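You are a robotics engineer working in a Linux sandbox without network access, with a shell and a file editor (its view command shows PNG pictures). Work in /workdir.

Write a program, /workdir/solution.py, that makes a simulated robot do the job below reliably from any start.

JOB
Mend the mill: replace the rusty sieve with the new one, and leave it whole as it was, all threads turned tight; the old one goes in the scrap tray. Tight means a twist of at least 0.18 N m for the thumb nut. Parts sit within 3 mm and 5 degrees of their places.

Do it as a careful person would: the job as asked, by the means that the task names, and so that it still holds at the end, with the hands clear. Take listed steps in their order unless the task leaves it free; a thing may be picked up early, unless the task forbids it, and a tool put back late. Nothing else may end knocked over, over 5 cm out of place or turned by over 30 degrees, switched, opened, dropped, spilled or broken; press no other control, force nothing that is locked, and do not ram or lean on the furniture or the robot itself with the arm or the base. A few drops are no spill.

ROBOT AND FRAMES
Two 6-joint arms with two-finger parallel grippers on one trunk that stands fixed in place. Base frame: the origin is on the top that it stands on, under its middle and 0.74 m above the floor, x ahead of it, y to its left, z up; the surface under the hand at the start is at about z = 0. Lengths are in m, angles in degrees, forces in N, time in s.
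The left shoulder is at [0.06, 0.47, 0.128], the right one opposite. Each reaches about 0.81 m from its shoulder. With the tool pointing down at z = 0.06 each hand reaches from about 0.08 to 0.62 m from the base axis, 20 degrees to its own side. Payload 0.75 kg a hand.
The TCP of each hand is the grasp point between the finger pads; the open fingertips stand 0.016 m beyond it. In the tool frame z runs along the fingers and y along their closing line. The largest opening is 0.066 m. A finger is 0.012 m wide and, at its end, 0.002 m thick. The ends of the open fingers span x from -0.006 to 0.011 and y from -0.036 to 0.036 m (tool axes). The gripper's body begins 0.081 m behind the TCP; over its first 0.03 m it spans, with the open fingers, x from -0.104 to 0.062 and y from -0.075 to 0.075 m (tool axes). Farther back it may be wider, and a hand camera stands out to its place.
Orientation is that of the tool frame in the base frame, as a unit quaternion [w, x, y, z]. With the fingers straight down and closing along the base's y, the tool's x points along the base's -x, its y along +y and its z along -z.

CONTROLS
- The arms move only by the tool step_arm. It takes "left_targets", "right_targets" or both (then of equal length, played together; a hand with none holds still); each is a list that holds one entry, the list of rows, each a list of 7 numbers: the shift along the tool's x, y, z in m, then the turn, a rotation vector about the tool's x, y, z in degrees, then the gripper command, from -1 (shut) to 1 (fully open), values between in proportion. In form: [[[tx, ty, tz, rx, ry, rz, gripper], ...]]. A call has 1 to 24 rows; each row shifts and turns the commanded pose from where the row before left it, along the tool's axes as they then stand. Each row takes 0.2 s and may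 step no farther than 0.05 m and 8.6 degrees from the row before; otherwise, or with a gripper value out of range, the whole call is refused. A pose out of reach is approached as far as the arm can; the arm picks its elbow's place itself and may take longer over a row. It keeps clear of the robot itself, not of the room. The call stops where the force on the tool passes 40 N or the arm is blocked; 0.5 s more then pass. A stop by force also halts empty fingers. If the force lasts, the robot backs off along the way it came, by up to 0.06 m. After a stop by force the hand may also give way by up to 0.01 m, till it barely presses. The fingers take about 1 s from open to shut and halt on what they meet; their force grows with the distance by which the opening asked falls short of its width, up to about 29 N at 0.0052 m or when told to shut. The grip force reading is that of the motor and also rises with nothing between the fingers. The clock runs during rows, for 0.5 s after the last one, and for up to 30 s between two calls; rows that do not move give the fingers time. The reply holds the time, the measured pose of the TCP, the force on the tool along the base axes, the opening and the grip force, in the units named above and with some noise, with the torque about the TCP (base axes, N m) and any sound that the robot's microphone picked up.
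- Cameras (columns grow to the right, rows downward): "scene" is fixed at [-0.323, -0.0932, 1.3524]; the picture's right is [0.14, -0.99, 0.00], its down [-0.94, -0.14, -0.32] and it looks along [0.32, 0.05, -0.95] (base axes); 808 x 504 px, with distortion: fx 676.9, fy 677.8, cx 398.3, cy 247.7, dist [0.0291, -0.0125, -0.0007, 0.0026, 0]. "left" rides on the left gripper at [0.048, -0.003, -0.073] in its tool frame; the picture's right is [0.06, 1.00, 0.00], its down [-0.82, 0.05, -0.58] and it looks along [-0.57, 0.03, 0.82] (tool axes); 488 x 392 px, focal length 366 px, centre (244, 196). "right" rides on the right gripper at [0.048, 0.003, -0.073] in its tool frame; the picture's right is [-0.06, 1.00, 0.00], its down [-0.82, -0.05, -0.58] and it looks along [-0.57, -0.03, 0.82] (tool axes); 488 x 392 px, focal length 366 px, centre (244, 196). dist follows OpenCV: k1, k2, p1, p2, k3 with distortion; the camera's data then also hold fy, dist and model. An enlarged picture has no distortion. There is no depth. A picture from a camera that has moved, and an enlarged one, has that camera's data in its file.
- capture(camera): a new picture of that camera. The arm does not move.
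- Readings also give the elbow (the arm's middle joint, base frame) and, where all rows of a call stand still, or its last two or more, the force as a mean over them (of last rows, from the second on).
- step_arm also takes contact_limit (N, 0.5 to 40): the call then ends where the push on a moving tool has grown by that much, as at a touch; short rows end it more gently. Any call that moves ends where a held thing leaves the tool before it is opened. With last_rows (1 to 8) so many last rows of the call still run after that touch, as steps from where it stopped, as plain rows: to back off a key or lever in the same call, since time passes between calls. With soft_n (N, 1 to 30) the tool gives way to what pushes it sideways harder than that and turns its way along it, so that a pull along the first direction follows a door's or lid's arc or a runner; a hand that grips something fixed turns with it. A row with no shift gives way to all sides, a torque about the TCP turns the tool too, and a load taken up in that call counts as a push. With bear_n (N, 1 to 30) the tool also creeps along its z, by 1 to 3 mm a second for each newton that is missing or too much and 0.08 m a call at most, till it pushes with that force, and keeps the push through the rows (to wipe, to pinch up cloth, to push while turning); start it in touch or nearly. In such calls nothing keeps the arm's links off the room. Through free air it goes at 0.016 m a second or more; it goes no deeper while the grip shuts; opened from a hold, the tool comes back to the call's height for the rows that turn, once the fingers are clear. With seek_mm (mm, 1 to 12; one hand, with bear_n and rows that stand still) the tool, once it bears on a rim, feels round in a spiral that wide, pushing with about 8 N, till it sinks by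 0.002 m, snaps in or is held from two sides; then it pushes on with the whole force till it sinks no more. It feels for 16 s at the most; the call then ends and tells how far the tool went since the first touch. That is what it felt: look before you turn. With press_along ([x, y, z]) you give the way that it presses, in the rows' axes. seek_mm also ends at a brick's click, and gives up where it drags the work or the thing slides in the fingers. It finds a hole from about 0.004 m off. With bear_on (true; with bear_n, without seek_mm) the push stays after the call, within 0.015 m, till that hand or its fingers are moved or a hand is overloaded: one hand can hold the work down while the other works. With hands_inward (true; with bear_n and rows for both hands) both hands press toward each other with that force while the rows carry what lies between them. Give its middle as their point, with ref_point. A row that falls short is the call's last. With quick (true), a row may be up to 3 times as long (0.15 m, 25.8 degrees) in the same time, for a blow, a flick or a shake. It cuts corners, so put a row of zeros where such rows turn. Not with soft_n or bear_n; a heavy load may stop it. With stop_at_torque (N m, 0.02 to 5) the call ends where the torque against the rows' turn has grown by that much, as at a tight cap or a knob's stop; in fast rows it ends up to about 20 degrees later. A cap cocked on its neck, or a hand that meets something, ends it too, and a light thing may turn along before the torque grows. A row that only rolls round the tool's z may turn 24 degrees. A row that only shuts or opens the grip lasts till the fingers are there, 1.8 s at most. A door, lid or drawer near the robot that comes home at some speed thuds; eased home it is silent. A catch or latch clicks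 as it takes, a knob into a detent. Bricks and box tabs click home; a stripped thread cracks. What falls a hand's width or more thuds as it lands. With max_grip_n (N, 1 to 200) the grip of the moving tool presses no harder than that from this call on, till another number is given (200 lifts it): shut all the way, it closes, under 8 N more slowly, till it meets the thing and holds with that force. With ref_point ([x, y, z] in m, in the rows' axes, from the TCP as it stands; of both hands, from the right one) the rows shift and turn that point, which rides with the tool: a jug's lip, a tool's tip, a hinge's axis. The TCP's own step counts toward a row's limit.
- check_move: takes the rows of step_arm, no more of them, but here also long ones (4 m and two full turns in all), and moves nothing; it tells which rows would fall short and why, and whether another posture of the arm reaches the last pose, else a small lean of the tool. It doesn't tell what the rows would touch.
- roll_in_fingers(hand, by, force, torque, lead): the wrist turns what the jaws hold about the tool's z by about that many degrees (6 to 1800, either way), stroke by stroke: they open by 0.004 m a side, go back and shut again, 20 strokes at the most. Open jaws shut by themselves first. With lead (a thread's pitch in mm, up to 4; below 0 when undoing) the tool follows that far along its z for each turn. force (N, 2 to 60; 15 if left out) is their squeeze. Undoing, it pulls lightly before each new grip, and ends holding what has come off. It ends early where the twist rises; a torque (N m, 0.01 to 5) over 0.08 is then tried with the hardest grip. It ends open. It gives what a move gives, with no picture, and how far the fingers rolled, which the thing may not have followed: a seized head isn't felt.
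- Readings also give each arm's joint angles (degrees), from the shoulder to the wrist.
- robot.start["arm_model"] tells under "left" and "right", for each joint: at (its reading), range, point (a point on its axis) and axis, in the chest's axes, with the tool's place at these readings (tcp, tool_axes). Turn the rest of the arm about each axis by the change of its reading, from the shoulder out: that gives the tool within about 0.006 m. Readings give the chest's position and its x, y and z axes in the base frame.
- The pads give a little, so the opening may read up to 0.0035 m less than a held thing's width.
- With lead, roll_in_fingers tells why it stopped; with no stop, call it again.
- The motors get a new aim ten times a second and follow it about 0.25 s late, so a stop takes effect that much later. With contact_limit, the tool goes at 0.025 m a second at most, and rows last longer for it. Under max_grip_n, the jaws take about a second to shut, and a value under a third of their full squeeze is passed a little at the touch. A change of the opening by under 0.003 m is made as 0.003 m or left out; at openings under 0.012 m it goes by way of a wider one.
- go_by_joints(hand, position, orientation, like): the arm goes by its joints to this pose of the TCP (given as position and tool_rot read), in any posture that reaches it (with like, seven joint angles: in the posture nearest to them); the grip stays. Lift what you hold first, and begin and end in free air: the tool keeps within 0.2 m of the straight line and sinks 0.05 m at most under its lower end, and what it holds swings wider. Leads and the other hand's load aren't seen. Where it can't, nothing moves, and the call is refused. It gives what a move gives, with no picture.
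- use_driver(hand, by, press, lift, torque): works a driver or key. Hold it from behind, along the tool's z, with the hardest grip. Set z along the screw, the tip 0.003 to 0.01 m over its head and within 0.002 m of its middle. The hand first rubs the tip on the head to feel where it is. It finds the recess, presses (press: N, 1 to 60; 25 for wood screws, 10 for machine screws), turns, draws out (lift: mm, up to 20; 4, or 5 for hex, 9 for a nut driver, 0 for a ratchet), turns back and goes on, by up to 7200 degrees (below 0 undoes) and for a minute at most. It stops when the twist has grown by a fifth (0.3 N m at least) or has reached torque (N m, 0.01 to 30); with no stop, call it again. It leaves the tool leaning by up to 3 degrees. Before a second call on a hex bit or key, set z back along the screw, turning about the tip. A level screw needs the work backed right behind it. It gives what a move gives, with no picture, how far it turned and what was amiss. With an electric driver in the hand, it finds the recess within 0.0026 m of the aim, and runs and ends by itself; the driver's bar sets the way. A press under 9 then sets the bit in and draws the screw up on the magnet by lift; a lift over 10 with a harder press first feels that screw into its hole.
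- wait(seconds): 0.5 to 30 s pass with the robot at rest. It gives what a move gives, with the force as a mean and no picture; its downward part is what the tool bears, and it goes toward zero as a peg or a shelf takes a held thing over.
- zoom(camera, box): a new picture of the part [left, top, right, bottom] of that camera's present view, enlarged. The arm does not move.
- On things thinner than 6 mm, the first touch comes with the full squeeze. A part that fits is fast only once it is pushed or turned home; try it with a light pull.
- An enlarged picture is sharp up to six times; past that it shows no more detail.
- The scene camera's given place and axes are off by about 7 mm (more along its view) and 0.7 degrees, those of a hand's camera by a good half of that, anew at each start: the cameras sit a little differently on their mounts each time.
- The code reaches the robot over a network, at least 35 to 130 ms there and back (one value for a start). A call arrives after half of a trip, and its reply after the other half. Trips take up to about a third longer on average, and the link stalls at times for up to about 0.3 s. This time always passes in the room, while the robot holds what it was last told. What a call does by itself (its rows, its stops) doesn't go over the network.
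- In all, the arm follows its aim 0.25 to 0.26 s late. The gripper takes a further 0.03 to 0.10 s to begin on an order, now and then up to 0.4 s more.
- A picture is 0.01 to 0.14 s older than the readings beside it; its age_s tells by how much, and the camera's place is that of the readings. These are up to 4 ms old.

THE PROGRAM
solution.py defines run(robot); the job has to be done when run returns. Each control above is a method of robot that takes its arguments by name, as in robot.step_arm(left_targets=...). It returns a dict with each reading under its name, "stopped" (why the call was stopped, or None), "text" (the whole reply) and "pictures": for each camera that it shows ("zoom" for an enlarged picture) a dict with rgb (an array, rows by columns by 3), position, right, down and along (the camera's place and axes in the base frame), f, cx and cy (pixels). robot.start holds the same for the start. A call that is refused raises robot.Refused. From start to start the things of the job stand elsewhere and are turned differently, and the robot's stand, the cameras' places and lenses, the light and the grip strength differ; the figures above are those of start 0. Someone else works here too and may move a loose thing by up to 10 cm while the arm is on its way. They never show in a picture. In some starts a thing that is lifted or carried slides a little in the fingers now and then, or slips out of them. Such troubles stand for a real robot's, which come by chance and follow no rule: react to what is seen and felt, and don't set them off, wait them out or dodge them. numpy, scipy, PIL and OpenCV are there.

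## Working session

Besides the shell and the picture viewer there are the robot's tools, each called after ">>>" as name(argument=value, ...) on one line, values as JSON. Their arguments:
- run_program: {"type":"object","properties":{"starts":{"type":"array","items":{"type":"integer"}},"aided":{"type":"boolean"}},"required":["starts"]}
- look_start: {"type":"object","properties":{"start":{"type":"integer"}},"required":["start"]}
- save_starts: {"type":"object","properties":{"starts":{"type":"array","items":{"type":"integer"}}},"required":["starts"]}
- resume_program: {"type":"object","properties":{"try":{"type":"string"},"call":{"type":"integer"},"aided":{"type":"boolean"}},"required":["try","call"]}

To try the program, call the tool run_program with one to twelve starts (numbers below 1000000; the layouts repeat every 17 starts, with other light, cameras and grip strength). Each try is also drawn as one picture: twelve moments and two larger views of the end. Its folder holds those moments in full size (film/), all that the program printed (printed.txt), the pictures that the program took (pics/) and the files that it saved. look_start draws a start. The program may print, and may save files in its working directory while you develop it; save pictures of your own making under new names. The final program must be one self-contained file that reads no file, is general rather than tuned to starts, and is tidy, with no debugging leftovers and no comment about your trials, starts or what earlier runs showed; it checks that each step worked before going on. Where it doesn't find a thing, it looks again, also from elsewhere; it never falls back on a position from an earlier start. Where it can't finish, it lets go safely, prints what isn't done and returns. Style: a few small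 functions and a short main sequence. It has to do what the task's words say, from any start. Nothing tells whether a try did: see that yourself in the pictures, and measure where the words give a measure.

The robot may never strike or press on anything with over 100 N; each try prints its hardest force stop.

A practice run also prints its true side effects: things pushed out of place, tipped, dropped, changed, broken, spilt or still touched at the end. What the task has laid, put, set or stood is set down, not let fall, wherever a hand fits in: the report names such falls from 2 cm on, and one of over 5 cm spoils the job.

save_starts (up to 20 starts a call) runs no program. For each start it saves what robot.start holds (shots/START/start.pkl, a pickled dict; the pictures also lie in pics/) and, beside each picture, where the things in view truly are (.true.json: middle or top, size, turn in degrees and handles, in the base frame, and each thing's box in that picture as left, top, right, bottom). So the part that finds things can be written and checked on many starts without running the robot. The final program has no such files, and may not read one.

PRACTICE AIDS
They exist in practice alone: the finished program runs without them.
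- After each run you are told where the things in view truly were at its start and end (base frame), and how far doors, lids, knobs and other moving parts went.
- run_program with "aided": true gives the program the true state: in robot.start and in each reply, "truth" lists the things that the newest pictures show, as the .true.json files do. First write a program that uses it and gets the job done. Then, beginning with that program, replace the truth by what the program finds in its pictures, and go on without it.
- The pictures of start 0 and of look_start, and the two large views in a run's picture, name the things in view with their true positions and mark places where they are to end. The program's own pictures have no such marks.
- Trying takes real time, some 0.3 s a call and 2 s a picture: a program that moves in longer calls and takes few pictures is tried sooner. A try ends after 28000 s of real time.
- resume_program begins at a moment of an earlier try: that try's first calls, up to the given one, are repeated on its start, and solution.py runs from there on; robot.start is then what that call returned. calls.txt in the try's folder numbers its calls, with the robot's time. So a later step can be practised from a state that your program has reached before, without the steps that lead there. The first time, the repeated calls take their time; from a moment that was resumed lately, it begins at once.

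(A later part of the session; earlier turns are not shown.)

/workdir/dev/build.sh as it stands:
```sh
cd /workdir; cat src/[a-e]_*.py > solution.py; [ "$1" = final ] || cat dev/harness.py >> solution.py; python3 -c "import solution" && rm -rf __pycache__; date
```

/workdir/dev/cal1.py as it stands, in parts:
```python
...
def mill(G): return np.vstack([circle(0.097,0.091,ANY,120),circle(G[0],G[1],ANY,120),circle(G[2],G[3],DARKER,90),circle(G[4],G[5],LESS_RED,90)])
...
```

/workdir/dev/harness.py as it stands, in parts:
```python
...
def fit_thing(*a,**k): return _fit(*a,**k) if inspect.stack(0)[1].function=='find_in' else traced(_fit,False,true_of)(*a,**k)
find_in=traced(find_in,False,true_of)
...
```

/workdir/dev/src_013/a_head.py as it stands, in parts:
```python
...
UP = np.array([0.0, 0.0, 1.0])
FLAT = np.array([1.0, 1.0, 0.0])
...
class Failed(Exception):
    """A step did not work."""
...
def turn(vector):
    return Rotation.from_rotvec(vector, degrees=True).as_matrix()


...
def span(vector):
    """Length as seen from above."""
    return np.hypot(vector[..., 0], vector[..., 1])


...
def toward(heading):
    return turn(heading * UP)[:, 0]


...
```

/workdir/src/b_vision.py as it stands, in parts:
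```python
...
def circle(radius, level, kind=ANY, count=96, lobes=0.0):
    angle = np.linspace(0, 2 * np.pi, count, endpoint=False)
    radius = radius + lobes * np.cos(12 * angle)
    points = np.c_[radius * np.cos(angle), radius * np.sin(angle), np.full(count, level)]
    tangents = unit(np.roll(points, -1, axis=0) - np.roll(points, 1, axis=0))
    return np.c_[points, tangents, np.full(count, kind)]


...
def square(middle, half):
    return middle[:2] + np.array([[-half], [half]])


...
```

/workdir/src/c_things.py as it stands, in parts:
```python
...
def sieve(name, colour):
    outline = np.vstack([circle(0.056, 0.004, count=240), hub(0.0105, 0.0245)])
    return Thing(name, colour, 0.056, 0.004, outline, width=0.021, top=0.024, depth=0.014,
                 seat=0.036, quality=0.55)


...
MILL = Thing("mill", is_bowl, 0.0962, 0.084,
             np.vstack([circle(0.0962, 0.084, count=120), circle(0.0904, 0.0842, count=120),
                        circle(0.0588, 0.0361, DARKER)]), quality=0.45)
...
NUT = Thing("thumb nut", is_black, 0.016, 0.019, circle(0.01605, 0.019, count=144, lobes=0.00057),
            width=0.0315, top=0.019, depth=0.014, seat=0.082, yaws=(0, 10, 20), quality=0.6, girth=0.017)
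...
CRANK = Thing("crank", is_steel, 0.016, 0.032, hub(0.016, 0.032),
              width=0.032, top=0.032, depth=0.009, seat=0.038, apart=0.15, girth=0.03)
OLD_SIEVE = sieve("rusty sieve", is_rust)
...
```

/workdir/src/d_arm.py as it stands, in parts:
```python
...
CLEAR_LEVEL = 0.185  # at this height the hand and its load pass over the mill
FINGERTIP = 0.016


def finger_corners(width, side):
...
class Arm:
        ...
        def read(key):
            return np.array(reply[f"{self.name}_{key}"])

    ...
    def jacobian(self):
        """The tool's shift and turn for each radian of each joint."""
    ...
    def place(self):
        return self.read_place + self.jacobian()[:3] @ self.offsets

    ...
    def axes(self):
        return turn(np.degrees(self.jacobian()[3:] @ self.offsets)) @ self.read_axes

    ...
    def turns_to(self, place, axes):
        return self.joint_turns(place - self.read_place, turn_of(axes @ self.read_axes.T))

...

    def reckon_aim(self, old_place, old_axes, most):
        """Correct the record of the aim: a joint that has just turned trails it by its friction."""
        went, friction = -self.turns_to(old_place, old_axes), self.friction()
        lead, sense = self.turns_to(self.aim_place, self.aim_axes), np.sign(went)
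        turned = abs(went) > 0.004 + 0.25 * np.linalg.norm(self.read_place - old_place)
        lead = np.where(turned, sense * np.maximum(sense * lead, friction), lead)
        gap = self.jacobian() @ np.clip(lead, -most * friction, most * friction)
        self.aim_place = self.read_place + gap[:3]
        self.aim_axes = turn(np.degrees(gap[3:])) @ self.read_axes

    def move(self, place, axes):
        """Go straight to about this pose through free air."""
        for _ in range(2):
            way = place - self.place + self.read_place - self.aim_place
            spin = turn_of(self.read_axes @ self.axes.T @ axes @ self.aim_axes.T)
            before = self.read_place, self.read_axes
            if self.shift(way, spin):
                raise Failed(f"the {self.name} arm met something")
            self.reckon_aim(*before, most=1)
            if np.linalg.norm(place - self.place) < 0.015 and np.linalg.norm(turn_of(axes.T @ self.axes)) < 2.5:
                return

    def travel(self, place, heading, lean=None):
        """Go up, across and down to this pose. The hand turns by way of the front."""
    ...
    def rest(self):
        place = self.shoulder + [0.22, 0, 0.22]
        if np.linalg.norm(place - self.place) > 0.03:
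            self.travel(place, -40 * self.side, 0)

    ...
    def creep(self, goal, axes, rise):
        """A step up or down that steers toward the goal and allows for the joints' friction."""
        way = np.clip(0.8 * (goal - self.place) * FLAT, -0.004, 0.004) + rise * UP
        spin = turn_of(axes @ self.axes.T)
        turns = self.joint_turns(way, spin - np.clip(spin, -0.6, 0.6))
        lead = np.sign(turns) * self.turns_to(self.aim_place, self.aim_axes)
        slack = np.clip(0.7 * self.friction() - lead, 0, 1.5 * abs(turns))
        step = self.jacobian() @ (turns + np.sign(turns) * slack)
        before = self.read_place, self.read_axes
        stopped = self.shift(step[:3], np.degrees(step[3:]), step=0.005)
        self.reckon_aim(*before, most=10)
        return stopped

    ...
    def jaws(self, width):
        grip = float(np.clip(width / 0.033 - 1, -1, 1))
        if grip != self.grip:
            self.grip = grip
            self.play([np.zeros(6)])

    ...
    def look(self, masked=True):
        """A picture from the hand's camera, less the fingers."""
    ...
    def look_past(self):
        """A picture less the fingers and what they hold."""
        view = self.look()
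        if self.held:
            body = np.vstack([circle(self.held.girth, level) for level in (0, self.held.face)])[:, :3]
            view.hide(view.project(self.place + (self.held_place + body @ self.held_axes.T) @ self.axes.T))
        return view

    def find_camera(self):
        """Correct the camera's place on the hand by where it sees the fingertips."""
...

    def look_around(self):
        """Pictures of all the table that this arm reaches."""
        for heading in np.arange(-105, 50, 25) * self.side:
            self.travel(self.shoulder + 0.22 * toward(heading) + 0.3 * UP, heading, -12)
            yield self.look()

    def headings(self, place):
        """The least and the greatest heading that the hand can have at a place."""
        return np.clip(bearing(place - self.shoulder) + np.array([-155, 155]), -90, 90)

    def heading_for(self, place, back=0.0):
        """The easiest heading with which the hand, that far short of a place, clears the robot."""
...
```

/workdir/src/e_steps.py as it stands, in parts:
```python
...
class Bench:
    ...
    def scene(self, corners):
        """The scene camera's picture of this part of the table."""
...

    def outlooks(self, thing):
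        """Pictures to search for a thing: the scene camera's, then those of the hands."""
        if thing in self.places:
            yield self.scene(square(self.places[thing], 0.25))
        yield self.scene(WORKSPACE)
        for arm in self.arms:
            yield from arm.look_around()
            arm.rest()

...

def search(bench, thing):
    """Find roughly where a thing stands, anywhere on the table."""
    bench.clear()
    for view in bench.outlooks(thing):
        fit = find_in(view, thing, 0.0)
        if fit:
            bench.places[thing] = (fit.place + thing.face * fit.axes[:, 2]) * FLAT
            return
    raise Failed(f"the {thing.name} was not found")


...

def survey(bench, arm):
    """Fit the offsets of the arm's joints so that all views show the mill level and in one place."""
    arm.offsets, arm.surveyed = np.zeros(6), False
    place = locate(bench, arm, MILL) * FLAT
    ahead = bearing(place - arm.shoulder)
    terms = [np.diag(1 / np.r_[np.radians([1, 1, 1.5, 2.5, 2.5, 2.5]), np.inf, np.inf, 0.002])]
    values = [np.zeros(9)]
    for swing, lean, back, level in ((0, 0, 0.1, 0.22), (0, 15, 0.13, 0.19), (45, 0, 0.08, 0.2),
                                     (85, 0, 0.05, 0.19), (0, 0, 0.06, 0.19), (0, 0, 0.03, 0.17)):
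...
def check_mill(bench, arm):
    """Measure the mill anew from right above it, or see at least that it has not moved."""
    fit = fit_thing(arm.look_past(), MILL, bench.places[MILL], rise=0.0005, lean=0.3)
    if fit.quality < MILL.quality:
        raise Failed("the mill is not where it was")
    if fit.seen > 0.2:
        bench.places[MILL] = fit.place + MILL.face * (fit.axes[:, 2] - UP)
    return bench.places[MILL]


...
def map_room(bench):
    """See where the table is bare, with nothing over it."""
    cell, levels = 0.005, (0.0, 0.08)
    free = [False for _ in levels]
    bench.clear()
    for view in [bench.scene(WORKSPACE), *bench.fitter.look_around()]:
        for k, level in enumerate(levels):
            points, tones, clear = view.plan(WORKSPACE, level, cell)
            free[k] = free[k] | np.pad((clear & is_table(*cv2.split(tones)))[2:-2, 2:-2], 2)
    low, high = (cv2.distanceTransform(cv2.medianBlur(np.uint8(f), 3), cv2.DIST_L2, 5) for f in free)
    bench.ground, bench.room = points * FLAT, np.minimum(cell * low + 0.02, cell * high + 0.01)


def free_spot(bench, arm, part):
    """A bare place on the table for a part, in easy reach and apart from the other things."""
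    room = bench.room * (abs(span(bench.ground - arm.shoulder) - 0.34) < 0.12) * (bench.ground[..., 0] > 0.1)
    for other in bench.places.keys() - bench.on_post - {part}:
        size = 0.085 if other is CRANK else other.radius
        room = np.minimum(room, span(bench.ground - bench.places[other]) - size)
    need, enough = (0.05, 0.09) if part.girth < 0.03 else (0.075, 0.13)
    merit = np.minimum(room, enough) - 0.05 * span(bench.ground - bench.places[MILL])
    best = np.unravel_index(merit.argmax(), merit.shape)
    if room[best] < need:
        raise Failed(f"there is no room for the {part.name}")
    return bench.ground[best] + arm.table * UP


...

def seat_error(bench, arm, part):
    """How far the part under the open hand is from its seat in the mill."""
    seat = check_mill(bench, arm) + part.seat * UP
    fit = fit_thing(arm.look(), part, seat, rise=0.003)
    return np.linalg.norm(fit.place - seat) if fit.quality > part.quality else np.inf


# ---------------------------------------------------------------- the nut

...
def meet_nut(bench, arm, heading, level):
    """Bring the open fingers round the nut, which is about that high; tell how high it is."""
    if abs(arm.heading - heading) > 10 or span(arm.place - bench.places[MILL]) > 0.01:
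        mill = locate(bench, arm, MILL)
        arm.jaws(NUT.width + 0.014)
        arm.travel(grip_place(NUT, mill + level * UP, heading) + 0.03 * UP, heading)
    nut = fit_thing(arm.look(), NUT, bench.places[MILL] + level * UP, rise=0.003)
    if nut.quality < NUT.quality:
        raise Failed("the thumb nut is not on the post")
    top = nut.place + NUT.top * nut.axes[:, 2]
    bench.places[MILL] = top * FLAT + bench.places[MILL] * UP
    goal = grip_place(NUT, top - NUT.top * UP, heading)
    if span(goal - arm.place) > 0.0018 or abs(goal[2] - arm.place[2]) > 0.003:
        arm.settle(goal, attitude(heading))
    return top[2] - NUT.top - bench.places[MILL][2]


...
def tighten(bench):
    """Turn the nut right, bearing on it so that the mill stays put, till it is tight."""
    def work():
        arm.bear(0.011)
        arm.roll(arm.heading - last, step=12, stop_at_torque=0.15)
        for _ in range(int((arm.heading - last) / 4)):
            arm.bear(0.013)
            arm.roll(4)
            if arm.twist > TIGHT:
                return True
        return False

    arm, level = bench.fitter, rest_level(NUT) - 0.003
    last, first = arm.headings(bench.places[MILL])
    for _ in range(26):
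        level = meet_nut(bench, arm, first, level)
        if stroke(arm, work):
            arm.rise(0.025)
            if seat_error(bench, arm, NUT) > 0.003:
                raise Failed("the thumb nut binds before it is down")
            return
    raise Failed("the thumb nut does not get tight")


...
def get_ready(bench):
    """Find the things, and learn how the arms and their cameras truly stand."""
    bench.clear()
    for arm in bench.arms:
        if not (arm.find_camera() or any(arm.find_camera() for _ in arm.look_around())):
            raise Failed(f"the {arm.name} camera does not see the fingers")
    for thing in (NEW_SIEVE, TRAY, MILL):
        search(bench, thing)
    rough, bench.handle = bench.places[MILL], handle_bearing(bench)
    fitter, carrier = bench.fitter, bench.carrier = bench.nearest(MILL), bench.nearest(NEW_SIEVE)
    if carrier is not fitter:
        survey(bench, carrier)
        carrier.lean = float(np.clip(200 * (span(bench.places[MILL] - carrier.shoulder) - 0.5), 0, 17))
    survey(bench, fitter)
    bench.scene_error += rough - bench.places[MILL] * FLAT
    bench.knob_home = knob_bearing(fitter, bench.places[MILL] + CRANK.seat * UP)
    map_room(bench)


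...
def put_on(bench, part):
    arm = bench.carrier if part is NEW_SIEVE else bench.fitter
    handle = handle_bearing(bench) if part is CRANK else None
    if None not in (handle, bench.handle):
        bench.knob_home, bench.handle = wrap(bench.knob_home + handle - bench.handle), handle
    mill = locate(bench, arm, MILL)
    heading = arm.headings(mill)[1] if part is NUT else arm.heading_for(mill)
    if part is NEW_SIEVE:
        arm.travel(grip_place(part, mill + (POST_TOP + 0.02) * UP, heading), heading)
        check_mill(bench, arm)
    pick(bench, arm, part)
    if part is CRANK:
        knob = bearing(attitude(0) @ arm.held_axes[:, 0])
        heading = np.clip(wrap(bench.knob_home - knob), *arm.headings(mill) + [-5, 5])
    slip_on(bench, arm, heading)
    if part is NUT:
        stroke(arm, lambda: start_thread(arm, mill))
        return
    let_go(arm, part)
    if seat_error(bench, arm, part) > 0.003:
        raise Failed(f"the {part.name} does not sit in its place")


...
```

```bash
cd /workdir && python3 - <<'EOF'
s=open('src/c_things.py').read()
s=s.replace('circle(0.056, 0.004','circle(0.0563, 0.004').replace('colour, 0.056, 0.004','colour, 0.0563, 0.004').replace('apart=0.15, girth=0.03)','apart=0.15, quality=0.62, girth=0.03)')
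open('src/c_things.py','w').write(s)

s=open('src/d_arm.py').read()
a=s.index('    def reckon_aim'); b=s.index('    def move(')
s=s[:a]+'''    def reckon_aim(self, old_place, old_axes, most):
        """Correct the record of the aim: a joint that has turned freely trails it by its friction."""
        went, friction = -self.turns_to(old_place, old_axes), self.friction()
        lead = np.clip(self.turns_to(self.aim_place, self.aim_axes), -most * friction, most * friction)
        turned = abs(went) > 0.004 + 0.25 * np.linalg.norm(self.read_place - old_place)
        gap = self.jacobian() @ np.where(turned, np.sign(went) * friction, lead)
        self.aim_place = self.read_place + gap[:3]
        self.aim_axes = turn(np.degrees(gap[3:])) @ self.read_axes

'''+s[b:]
s=s.replace('''        self.reckon_aim(*before, most=10)
''','''        if self.push < 10:
            self.reckon_aim(*before, most=3)
''')
open('src/d_arm.py','w').write(s)

s=open('src/e_steps.py').read()
a=s.index('    def outlooks'); b=s.index('def survey')
s=s[:a]+'''    def outlooks(self, place=None):
        """Pictures of the table: the scene camera's, near a place first, then those of the hands."""
        tiles = [square(np.array([0.2, y]), 0.3) for y in (0, -0.35, 0.35)]
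        for corners in tiles if place is None else [square(place, 0.22)] + tiles:
            self.clear()
            yield self.scene(corners)
        for arm in self.arms:
            for heading in arm.compass():
                self.clear(but=arm)
                yield arm.look_toward(heading)

    def clear(self, but=None):
        for arm in self.arms:
            if arm is not but:
                arm.rest()


def sightings(bench, thing):
    """Where a thing may be: where it was last, then wherever a picture shows its like."""
    last = bench.places.get(thing)
    if last is not None:
        yield last * FLAT
    for view in bench.outlooks(last):
        fit = find_in(view, thing, 0.0)
        if fit:
            yield (fit.place + thing.face * fit.axes[:, 2]) * FLAT
    raise Failed(f"the {thing.name} was not found")


def look_at(arm, thing, place, height, ahead):
    """Look for a thing near a place, with the camera that high over it and that far short of it."""
    heading = arm.heading_for(place, ahead - 0.048)
    arm.travel(place * FLAT - (ahead - 0.048) * toward(heading) + (thing.face + height - 0.073) * UP, heading, 0)
    arm.jaws(0.066)
    return find_in(arm.look(), thing, arm.table, square(place, 0.13 + thing.radius))


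def locate(bench, arm, thing):
    """Find a thing from high up and then measure it from near by."""
    height = 0.14 + 1.4 * thing.radius
    for guess in sightings(bench, thing):
        if span(guess - arm.shoulder) > REACH:
            continue
        bench.clear(but=arm)
        fit = look_at(arm, thing, guess, 0.28, 0.156)
        if fit and (thing.radius < 0.08 or span(fit.place - guess) > 0.03):
            guess = fit.place
            fit = look_at(arm, thing, guess, height, thing.radius + 0.25 * height)
        if fit and span(fit.place - guess) < 0.03:
            bench.places[thing] = fit.place + thing.face * (fit.axes[:, 2] - UP)
            return bench.places[thing]


'''+s[b:]
s=s.replace("*bench.fitter.look_around()]","*map(bench.fitter.look_toward, bench.fitter.compass())]")
s=s.replace('''        if not (arm.find_camera() or any(arm.find_camera() for _ in arm.look_around())):
''','''        if not (arm.find_camera() or any(arm.look_toward(way) and arm.find_camera() for way in arm.compass())):
''')
s=s.replace("        search(bench, thing)\n    rough","        bench.places[thing] = next(sightings(bench, thing))\n    rough")
s=s.replace('''    fit = fit_thing(arm.look_past(), MILL, bench.places[MILL], rise=0.0005, lean=0.3)
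    if fit.quality < MILL.quality:''','''    fit = fit_thing(arm.look_past(), MILL, bench.places[MILL] * FLAT + arm.table * UP, rise=0.002, lean=0.3)
    if fit.quality < 0.35:''')
a=s.index('def seat_error'); b=s.index('# ---------------------------------------------------------------- the nut')
s=s[:a]+'''def is_seated(bench, arm, part):
    """Whether the part under the open hand is down on its seat in the mill."""
    seat = bench.places[MILL] * FLAT + (arm.table + part.seat) * UP
    fit = fit_thing(arm.look(), part, seat, rise=0.003)
    return fit.quality > part.quality and span(fit.place - seat) < 0.008 and fit.place[2] < seat[2] + 0.0035


'''+s[b:]
s=s.replace("seat_error(bench, arm, NUT) > 0.003","not is_seated(bench, arm, NUT)").replace("seat_error(bench, arm, part) > 0.003","not is_seated(bench, arm, part)")
s=s.replace("span(goal - arm.place) > 0.0018","span(goal - arm.place) > 0.0013")
s=s.replace("- 0.34) < 0.12)","- 0.35) < 0.1)")
open('src/e_steps.py','w').write(s)

s=open('src/d_arm.py').read()
a=s.index('    def look_around'); b=s.index('    def headings')
s=s[:a]+'''    def compass(self):
        """Headings in which the camera sees all the table that this arm reaches."""
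        return np.arange(-105, 50, 25) * self.side

    def look_toward(self, heading):
        self.travel(self.shoulder + 0.22 * toward(heading) + 0.3 * UP, heading, -12)
        self.jaws(0.066)
        return self.look()

'''+s[b:]
s=s.replace("FINGERTIP = 0.016\n","FINGERTIP = 0.016\nREACH = 0.7\n")
open('src/d_arm.py','w').write(s)
s=open('dev/harness.py').read()
s=s.replace("seat_error","is_seated")
open('dev/harness.py','w').write(s)
EOF
cat > dev/sum.py <<'EOF'
import sys,glob,re,itertools
for d in sorted(glob.glob('runs/%s_start*'%sys.argv[1]),key=lambda d:int(d.split('start')[1])):
    L=open(d+'/printed.txt').read().split('\n')
    M=[l[:70] for l in L if re.match('Mishap|Cannot|Not done|The mill',l) or 'CRASH' in l]
    print(d[5:],'; '.join('%s%s'%(k.replace('Mishap: ',''),' x%d'%n if n>1 else '') for k,n in ((k,len(list(g))) for k,g in itertools.groupby(M))))
EOF
sh dev/build.sh; ls runs/018_start2
```

```text
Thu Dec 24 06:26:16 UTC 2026
calls.txt
film
film.png
log.pkl
pics
printed.txt
solution.py
```

>>> run_program(starts=[17,18,19,20,21,22,23,24,25,30,31,33], aided=true)

```text
start 17: the program ran to its end; ended at 802 s after 667 calls; force stops 0; side effects: none; picture: runs/019_start17/film.png
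truly, at the start (base frame, m): food mill bowl middle [0.192, 0.122, 0.046], turned -80.0 degrees; new sieve middle [0.018, -0.193, 0.012], turned -113.0 degrees; paddle crank middle [0.198, 0.06, 0.088], turned -100.0 degrees; brass collar middle [0.202, 0.073, 0.076], turned -80.0 degrees; thumb nut middle [0.202, 0.073, 0.091], turned -80.0 degrees; rusty sieve middle [0.202, 0.073, 0.048], turned -80.0 degrees; scrap top [0.203, -0.269, 0.004], turned -87.0 degrees; food mill leaflet middle [0.493, 0.034, 0.133], turned -88.0 degrees; scrap tray middle [0.203, -0.269, 0.011], turned -87.0 degrees
truly, at the end (base frame, m): food mill bowl middle [0.196, 0.117, 0.046], turned -81.0 degrees; new sieve middle [0.205, 0.069, 0.048], turned -84.0 degrees; paddle crank middle [0.2, 0.055, 0.088], turned -106.0 degrees; brass collar middle [0.206, 0.069, 0.076], turned -91.0 degrees; thumb nut middle [0.205, 0.069, 0.091], turned -176.0 degrees; rusty sieve middle [0.2, -0.268, 0.016], turned -100.0 degrees; scrap top [0.203, -0.269, 0.004], turned -87.0 degrees; canning jar middle [0.51, 0.58, 0.059], turned -101.0 degrees; scrap tray middle [0.203, -0.269, 0.011], turned -87.0 degrees; canning jar middle [0.54, 0.47, 0.059], turned -76.0 degrees

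start 18: the program ran to its end; ended at 767 s after 693 calls; force stops 0; side effects: none; picture: runs/019_start18/film.png
truly, at the start (base frame, m): food mill bowl middle [0.2, -0.124, 0.046], turned 99.0 degrees; new sieve middle [0.277, 0.17, 0.012], turned 75.0 degrees; paddle crank middle [0.197, -0.062, 0.088], turned 79.0 degrees; thumb nut middle [0.192, -0.076, 0.091], turned 99.0 degrees; rusty sieve middle [0.192, -0.076, 0.048], turned 99.0 degrees; scrap top [0.043, 0.176, 0.004], turned 86.0 degrees; scrap tray middle [0.043, 0.176, 0.011], turned 86.0 degrees
truly, at the end (base frame, m): food mill bowl middle [0.2, -0.118, 0.046], turned 98.0 degrees; new sieve middle [0.191, -0.069, 0.048], turned 54.0 degrees; paddle crank middle [0.196, -0.056, 0.088], turned 80.0 degrees; brass collar middle [0.192, -0.069, 0.076], turned 92.0 degrees; thumb nut middle [0.192, -0.07, 0.091], turned 7.0 degrees; rusty sieve middle [0.04, 0.177, 0.016], turned 118.0 degrees; scrap top [0.043, 0.176, 0.004], turned 85.0 degrees; scrap tray middle [0.043, 0.176, 0.011], turned 85.0 degrees

start 19: the program ran to its end; ended at 826 s after 756 calls; force stops 0; side effects: none; picture: runs/019_start19/film.png
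truly, at the start (base frame, m): food mill bowl middle [0.207, 0.104, 0.046], turned -104.0 degrees; new sieve middle [0.045, -0.201, 0.012], turned -122.0 degrees; paddle crank middle [0.186, 0.045, 0.088], turned -124.0 degrees; thumb nut middle [0.195, 0.056, 0.091], turned -104.0 degrees; rusty sieve middle [0.195, 0.056, 0.048], turned -104.0 degrees; scrap top [0.242, -0.245, 0.004], turned -73.0 degrees; food mill leaflet middle [0.464, 0.045, 0.133], turned -93.0 degrees; scrap tray middle [0.242, -0.245, 0.011], turned -73.0 degrees; canning jar middle [0.54, 0.47, 0.059], turned -76.0 degrees
truly, at the end (base frame, m): food mill bowl middle [0.204, 0.091, 0.046], turned -103.0 degrees; new sieve middle [0.194, 0.043, 0.048], turned -115.0 degrees; paddle crank middle [0.185, 0.031, 0.088], turned -118.0 degrees; brass collar middle [0.194, 0.042, 0.076], turned -97.0 degrees; thumb nut middle [0.194, 0.043, 0.091], turned -17.0 degrees; rusty sieve middle [0.245, -0.245, 0.016], turned -123.0 degrees; scrap top [0.243, -0.245, 0.004], turned -73.0 degrees; canning jar middle [0.51, 0.58, 0.059], turned -101.0 degrees; canning jar middle [0.54, 0.47, 0.059], turned -76.0 degrees; scrap tray middle [0.243, -0.245, 0.011], turned -73.0 degrees

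start 20: the program ran to its end; ended at 484 s after 450 calls; force stops 0; side effects: none; picture: runs/019_start20/film.png
truly, at the start (base frame, m): food mill bowl middle [0.192, 0.084, 0.046], turned -93.0 degrees; new sieve middle [0.009, -0.202, 0.012], turned -96.0 degrees; paddle crank middle [0.184, 0.023, 0.088], turned -113.0 degrees; thumb nut middle [0.191, 0.035, 0.091], turned -93.0 degrees; rusty sieve middle [0.191, 0.035, 0.048], turned -93.0 degrees; scrap top [0.209, -0.186, 0.004], turned -79.0 degrees; food mill leaflet middle [0.469, 0.018, 0.133], turned -100.0 degrees; scrap tray middle [0.209, -0.186, 0.011], turned -79.0 degrees
truly, at the end (base frame, m): food mill bowl middle [0.192, 0.083, 0.046], turned -93.0 degrees; new sieve middle [0.009, -0.202, 0.012], turned -96.0 degrees; paddle crank middle [0.188, 0.043, 0.087], turned -176.0 degrees; brass collar middle [0.316, 0.276, 0.006], turned -57.0 degrees; thumb nut middle [0.226, 0.216, 0.01], turned -27.0 degrees; rusty sieve middle [0.19, 0.034, 0.048], turned -93.0 degrees; scrap top [0.209, -0.186, 0.004], turned -79.0 degrees; canning jar middle [0.51, 0.58, 0.059], turned -101.0 degrees; canning jar middle [0.54, 0.47, 0.059], turned -76.0 degrees; scrap tray middle [0.209, -0.186, 0.011], turned -79.0 degrees

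start 21: the program ran to its end; ended at 854 s after 747 calls; force stops 0; side effects: none; picture: runs/019_start21/film.png
truly, at the start (base frame, m): food mill bowl middle [0.21, 0.118, 0.046], turned -88.0 degrees; new sieve middle [0.021, -0.238, 0.012], turned -76.0 degrees; paddle crank middle [0.207, 0.056, 0.088], turned -108.0 degrees; brass collar middle [0.213, 0.069, 0.076], turned -88.0 degrees; thumb nut middle [0.213, 0.069, 0.091], turned -88.0 degrees; rusty sieve middle [0.213, 0.069, 0.048], turned -88.0 degrees; scrap top [0.234, -0.237, 0.004], turned -54.0 degrees; food mill leaflet middle [0.494, -0.037, 0.133], turned -91.0 degrees; scrap tray middle [0.234, -0.237, 0.011], turned -54.0 degrees
truly, at the end (base frame, m): food mill bowl middle [0.21, 0.118, 0.046], turned -87.0 degrees; new sieve middle [0.213, 0.069, 0.048], turned -72.0 degrees; paddle crank middle [0.207, 0.056, 0.088], turned -113.0 degrees; brass collar middle [0.214, 0.069, 0.076], turned -93.0 degrees; thumb nut middle [0.214, 0.069, 0.091], turned 7.0 degrees; rusty sieve middle [0.236, -0.234, 0.016], turned -103.0 degrees; scrap top [0.234, -0.237, 0.004], turned -54.0 degrees; canning jar middle [0.51, 0.58, 0.059], turned -101.0 degrees; canning jar middle [0.54, 0.47, 0.059], turned -76.0 degrees; scrap tray middle [0.234, -0.237, 0.011], turned -54.0 degrees

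start 22: the program ran to its end; ended at 762 s after 673 calls; force stops 0; side effects: none; picture: runs/019_start22/film.png
truly, at the start (base frame, m): food mill bowl middle [0.19, 0.113, 0.046], turned -100.0 degrees; new sieve middle [0.034, -0.176, 0.012], turned -125.0 degrees; paddle crank middle [0.174, 0.053, 0.088], turned -120.0 degrees; thumb nut middle [0.182, 0.064, 0.091], turned -100.0 degrees; rusty sieve middle [0.182, 0.064, 0.048], turned -100.0 degrees; scrap top [0.241, -0.196, 0.004], turned -63.0 degrees; food mill leaflet middle [0.473, -0.013, 0.133], turned -89.0 degrees; scrap tray middle [0.241, -0.196, 0.011], turned -63.0 degrees; canning jar middle [0.54, 0.47, 0.059], turned -76.0 degrees
truly, at the end (base frame, m): food mill bowl middle [0.192, 0.109, 0.046], turned -98.0 degrees; new sieve middle [0.185, 0.06, 0.048], turned -98.0 degrees; paddle crank middle [0.178, 0.049, 0.088], turned -120.0 degrees; brass collar middle [0.185, 0.061, 0.076], turned -95.0 degrees; thumb nut middle [0.186, 0.061, 0.091], turned -80.0 degrees; rusty sieve middle [0.241, -0.196, 0.016], turned -119.0 degrees; scrap top [0.241, -0.196, 0.004], turned -63.0 degrees; canning jar middle [0.51, 0.58, 0.059], turned -101.0 degrees; canning jar middle [0.54, 0.47, 0.059], turned -76.0 degrees; scrap tray middle [0.241, -0.196, 0.011], turned -63.0 degrees

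start 23: the program ran to its end; ended at 612 s after 588 calls; force stops 0; side effects: none; picture: runs/019_start23/film.png
truly, at the start (base frame, m): food mill bowl middle [0.201, 0.096, 0.046], turned -111.0 degrees; new sieve middle [0.026, -0.171, 0.012], turned -88.0 degrees; paddle crank middle [0.174, 0.04, 0.088], turned -131.0 degrees; thumb nut middle [0.185, 0.049, 0.091], turned -111.0 degrees; rusty sieve middle [0.185, 0.049, 0.048], turned -111.0 degrees; scrap top [0.213, -0.194, 0.004], turned -97.0 degrees; food mill leaflet middle [0.478, 0.065, 0.133], turned -85.0 degrees; scrap tray middle [0.213, -0.194, 0.011], turned -97.0 degrees; canning jar middle [0.54, 0.47, 0.059], turned -76.0 degrees
truly, at the end (base frame, m): food mill bowl middle [0.198, 0.085, 0.046], turned -107.0 degrees; new sieve middle [0.026, -0.171, 0.012], turned -88.0 degrees; paddle crank middle [0.354, 0.427, 0.048], turned -46.0 degrees; brass collar middle [0.276, 0.312, 0.006], turned -66.0 degrees; thumb nut middle [0.261, 0.207, 0.01], turned -52.0 degrees; rusty sieve middle [0.215, -0.194, 0.016], turned -122.0 degrees; scrap top [0.213, -0.194, 0.004], turned -97.0 degrees; canning jar middle [0.51, 0.58, 0.059], turned -101.0 degrees; canning jar middle [0.54, 0.47, 0.059], turned -76.0 degrees; scrap tray middle [0.213, -0.194, 0.011], turned -97.0 degrees

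start 24: the program ran to its end; ended at 799 s after 747 calls; force stops 0; side effects: none; picture: runs/019_start24/film.png
truly, at the start (base frame, m): food mill bowl middle [0.19, 0.076, 0.046], turned -101.0 degrees; new sieve middle [0.02, -0.232, 0.012], turned -75.0 degrees; paddle crank middle [0.174, 0.016, 0.088], turned -121.0 degrees; thumb nut middle [0.182, 0.027, 0.091], turned -101.0 degrees; rusty sieve middle [0.182, 0.027, 0.048], turned -101.0 degrees; scrap top [0.207, -0.268, 0.004], turned -94.0 degrees; food mill leaflet middle [0.471, 0.029, 0.133], turned -83.0 degrees; scrap tray middle [0.207, -0.268, 0.011], turned -94.0 degrees
truly, at the end (base frame, m): food mill bowl middle [0.192, 0.06, 0.046], turned -96.0 degrees; new sieve middle [0.188, 0.011, 0.048], turned -82.0 degrees; paddle crank middle [0.181, -0.001, 0.088], turned -115.0 degrees; brass collar middle [0.188, 0.011, 0.076], turned -99.0 degrees; thumb nut middle [0.188, 0.011, 0.091], turned 74.0 degrees; rusty sieve middle [0.205, -0.266, 0.016], turned -115.0 degrees; scrap top [0.207, -0.268, 0.004], turned -94.0 degrees; scrap tray middle [0.207, -0.268, 0.011], turned -94.0 degrees

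start 25: the program ran to its end; ended at 808 s after 672 calls; force stops 0; side effects: none; picture: runs/019_start25/film.png
truly, at the start (base frame, m): food mill bowl middle [0.189, 0.027, 0.046], turned -94.0 degrees; new sieve middle [0.028, -0.201, 0.012], turned -95.0 degrees; paddle crank middle [0.179, -0.034, 0.088], turned -114.0 degrees; thumb nut middle [0.186, -0.022, 0.091], turned -94.0 degrees; rusty sieve middle [0.186, -0.022, 0.048], turned -94.0 degrees; scrap top [0.217, -0.237, 0.004], turned -81.0 degrees; canning jar middle [0.54, 0.47, 0.059], turned -76.0 degrees; canning jar middle [0.51, 0.58, 0.059], turned -101.0 degrees; scrap tray middle [0.217, -0.237, 0.011], turned -81.0 degrees; food mill leaflet middle [0.494, -0.067, 0.133], turned -95.0 degrees
truly, at the end (base frame, m): food mill bowl middle [0.195, 0.038, 0.046], turned -88.0 degrees; new sieve middle [0.198, -0.01, 0.048], turned -78.0 degrees; paddle crank middle [0.191, -0.024, 0.088], turned -111.0 degrees; brass collar middle [0.198, -0.012, 0.076], turned -78.0 degrees; thumb nut middle [0.198, -0.011, 0.091], turned -46.0 degrees; rusty sieve middle [0.215, -0.235, 0.016], turned -105.0 degrees; scrap top [0.217, -0.237, 0.004], turned -81.0 degrees; canning jar middle [0.51, 0.58, 0.059], turned -101.0 degrees; canning jar middle [0.54, 0.47, 0.059], turned -76.0 degrees; scrap tray middle [0.217, -0.237, 0.011], turned -81.0 degrees

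start 30: the program ran to its end; ended at 588 s after 505 calls; force stops 0; side effects: fm crank is still touched; picture: runs/019_start30/film.png
truly, at the start (base frame, m): food mill bowl middle [0.216, 0.112, 0.046], turned -80.0 degrees; new sieve middle [0.044, -0.167, 0.012], turned -105.0 degrees; paddle crank middle [0.222, 0.05, 0.088], turned -100.0 degrees; brass collar middle [0.226, 0.064, 0.076], turned -80.0 degrees; thumb nut middle [0.226, 0.064, 0.091], turned -80.0 degrees; rusty sieve middle [0.226, 0.064, 0.048], turned -80.0 degrees; scrap top [0.227, -0.261, 0.004], turned -92.0 degrees; scrap tray middle [0.227, -0.261, 0.011], turned -92.0 degrees; food mill leaflet middle [0.486, 0.159, 0.133], turned -92.0 degrees
truly, at the end (base frame, m): food mill bowl middle [0.216, 0.111, 0.046], turned -80.0 degrees; new sieve middle [0.226, 0.062, 0.048], turned -87.0 degrees; paddle crank middle [0.369, 0.466, 0.095], turned -24.0 degrees; brass collar middle [0.276, 0.348, 0.006], turned -53.0 degrees; thumb nut middle [0.261, 0.244, 0.01], turned -60.0 degrees; rusty sieve middle [0.231, -0.262, 0.016], turned -106.0 degrees; scrap top [0.227, -0.261, 0.004], turned -92.0 degrees; canning jar middle [0.54, 0.47, 0.059], turned -76.0 degrees; canning jar middle [0.51, 0.58, 0.059], turned -101.0 degrees; scrap tray middle [0.227, -0.261, 0.011], turned -92.0 degrees; food mill leaflet middle [0.486, 0.159, 0.133], turned -92.0 degrees

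start 31: the program ran to its end; ended at 805 s after 745 calls; force stops 0; side effects: none; picture: runs/019_start31/film.png
truly, at the start (base frame, m): food mill bowl middle [0.201, -0.067, 0.046], turned -99.0 degrees; new sieve middle [-0.006, -0.271, 0.012], turned -88.0 degrees; paddle crank middle [0.187, -0.127, 0.088], turned -119.0 degrees; thumb nut middle [0.195, -0.116, 0.091], turned -99.0 degrees; rusty sieve middle [0.195, -0.116, 0.048], turned -99.0 degrees; scrap top [0.225, -0.345, 0.004], turned -70.0 degrees; canning jar middle [0.51, 0.48, 0.059], turned -101.0 degrees; canning jar middle [0.54, 0.37, 0.059], turned -76.0 degrees; scrap tray middle [0.225, -0.345, 0.011], turned -70.0 degrees
truly, at the end (base frame, m): food mill bowl middle [0.206, -0.06, 0.046], turned -92.0 degrees; new sieve middle [0.205, -0.109, 0.048], turned -106.0 degrees; paddle crank middle [0.197, -0.122, 0.088], turned -114.0 degrees; brass collar middle [0.205, -0.109, 0.076], turned -84.0 degrees; thumb nut middle [0.205, -0.109, 0.091], turned -145.0 degrees; rusty sieve middle [0.222, -0.348, 0.016], turned -123.0 degrees; scrap top [0.225, -0.345, 0.004], turned -70.0 degrees; scrap tray middle [0.225, -0.345, 0.011], turned -70.0 degrees; canning jar middle [0.51, 0.48, 0.059], turned -101.0 degrees; canning jar middle [0.54, 0.37, 0.059], turned -76.0 degrees

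start 33: the program ran to its end; ended at 842 s after 790 calls; force stops 0; side effects: none; picture: runs/019_start33/film.png
truly, at the start (base frame, m): food mill bowl middle [0.21, 0.06, 0.046], turned -77.0 degrees; new sieve middle [0.072, -0.261, 0.012], turned -103.0 degrees; paddle crank middle [0.219, -0.002, 0.088], turned -97.0 degrees; thumb nut middle [0.222, 0.012, 0.091], turned -77.0 degrees; rusty sieve middle [0.222, 0.012, 0.048], turned -77.0 degrees; scrap top [0.283, -0.248, 0.004], turned -77.0 degrees; scrap tray middle [0.283, -0.248, 0.011], turned -77.0 degrees; food mill leaflet middle [0.49, 0.147, 0.133], turned -93.0 degrees
truly, at the end (base frame, m): food mill bowl middle [0.21, 0.05, 0.046], turned -80.0 degrees; new sieve middle [0.219, 0.002, 0.048], turned -122.0 degrees; paddle crank middle [0.216, -0.012, 0.088], turned -101.0 degrees; brass collar middle [0.219, 0.002, 0.076], turned -89.0 degrees; thumb nut middle [0.22, 0.002, 0.091], turned 0.0 degrees; rusty sieve middle [0.284, -0.246, 0.016], turned -110.0 degrees; scrap top [0.283, -0.248, 0.004], turned -77.0 degrees; canning jar middle [0.51, 0.58, 0.059], turned -101.0 degrees; canning jar middle [0.54, 0.47, 0.059], turned -76.0 degrees; scrap tray middle [0.283, -0.248, 0.011], turned -77.0 degrees; food mill leaflet middle [0.49, 0.147, 0.133], turned -93.0 degrees
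```

```bash
cd /workdir; python3 dev/sum.py 019
```

```text
019_start17 The mill is mended.
019_start18 The mill is mended.
019_start19 The mill is mended.
019_start20 the crank slipped from the fingers.; the crank was not found. x3; Not done: take off the crank; put the rusty sieve in the scrap tray; p
019_start21 the new sieve slipped from the fingers.; the crank slipped from the fingers.; The mill is mended.
019_start22 The mill is mended.
019_start23 the rusty sieve was not found.; the scrap tray was not found. x3; Not done: put the rusty sieve in the scrap tray; put on the new sieve;
019_start24 The mill is mended.
019_start25 The mill is mended.
019_start30 the crank slipped from the fingers.; the new sieve slipped from the fingers.; the crank cannot be made out in the fingers.; Cannot back off: the crank cannot be made out in the fingers.; Not done: put on the crank; put on the brass collar; put on the thumb 
019_start31 The mill is mended.
019_start33 the crank slipped from the fingers.; The mill is mended.
```

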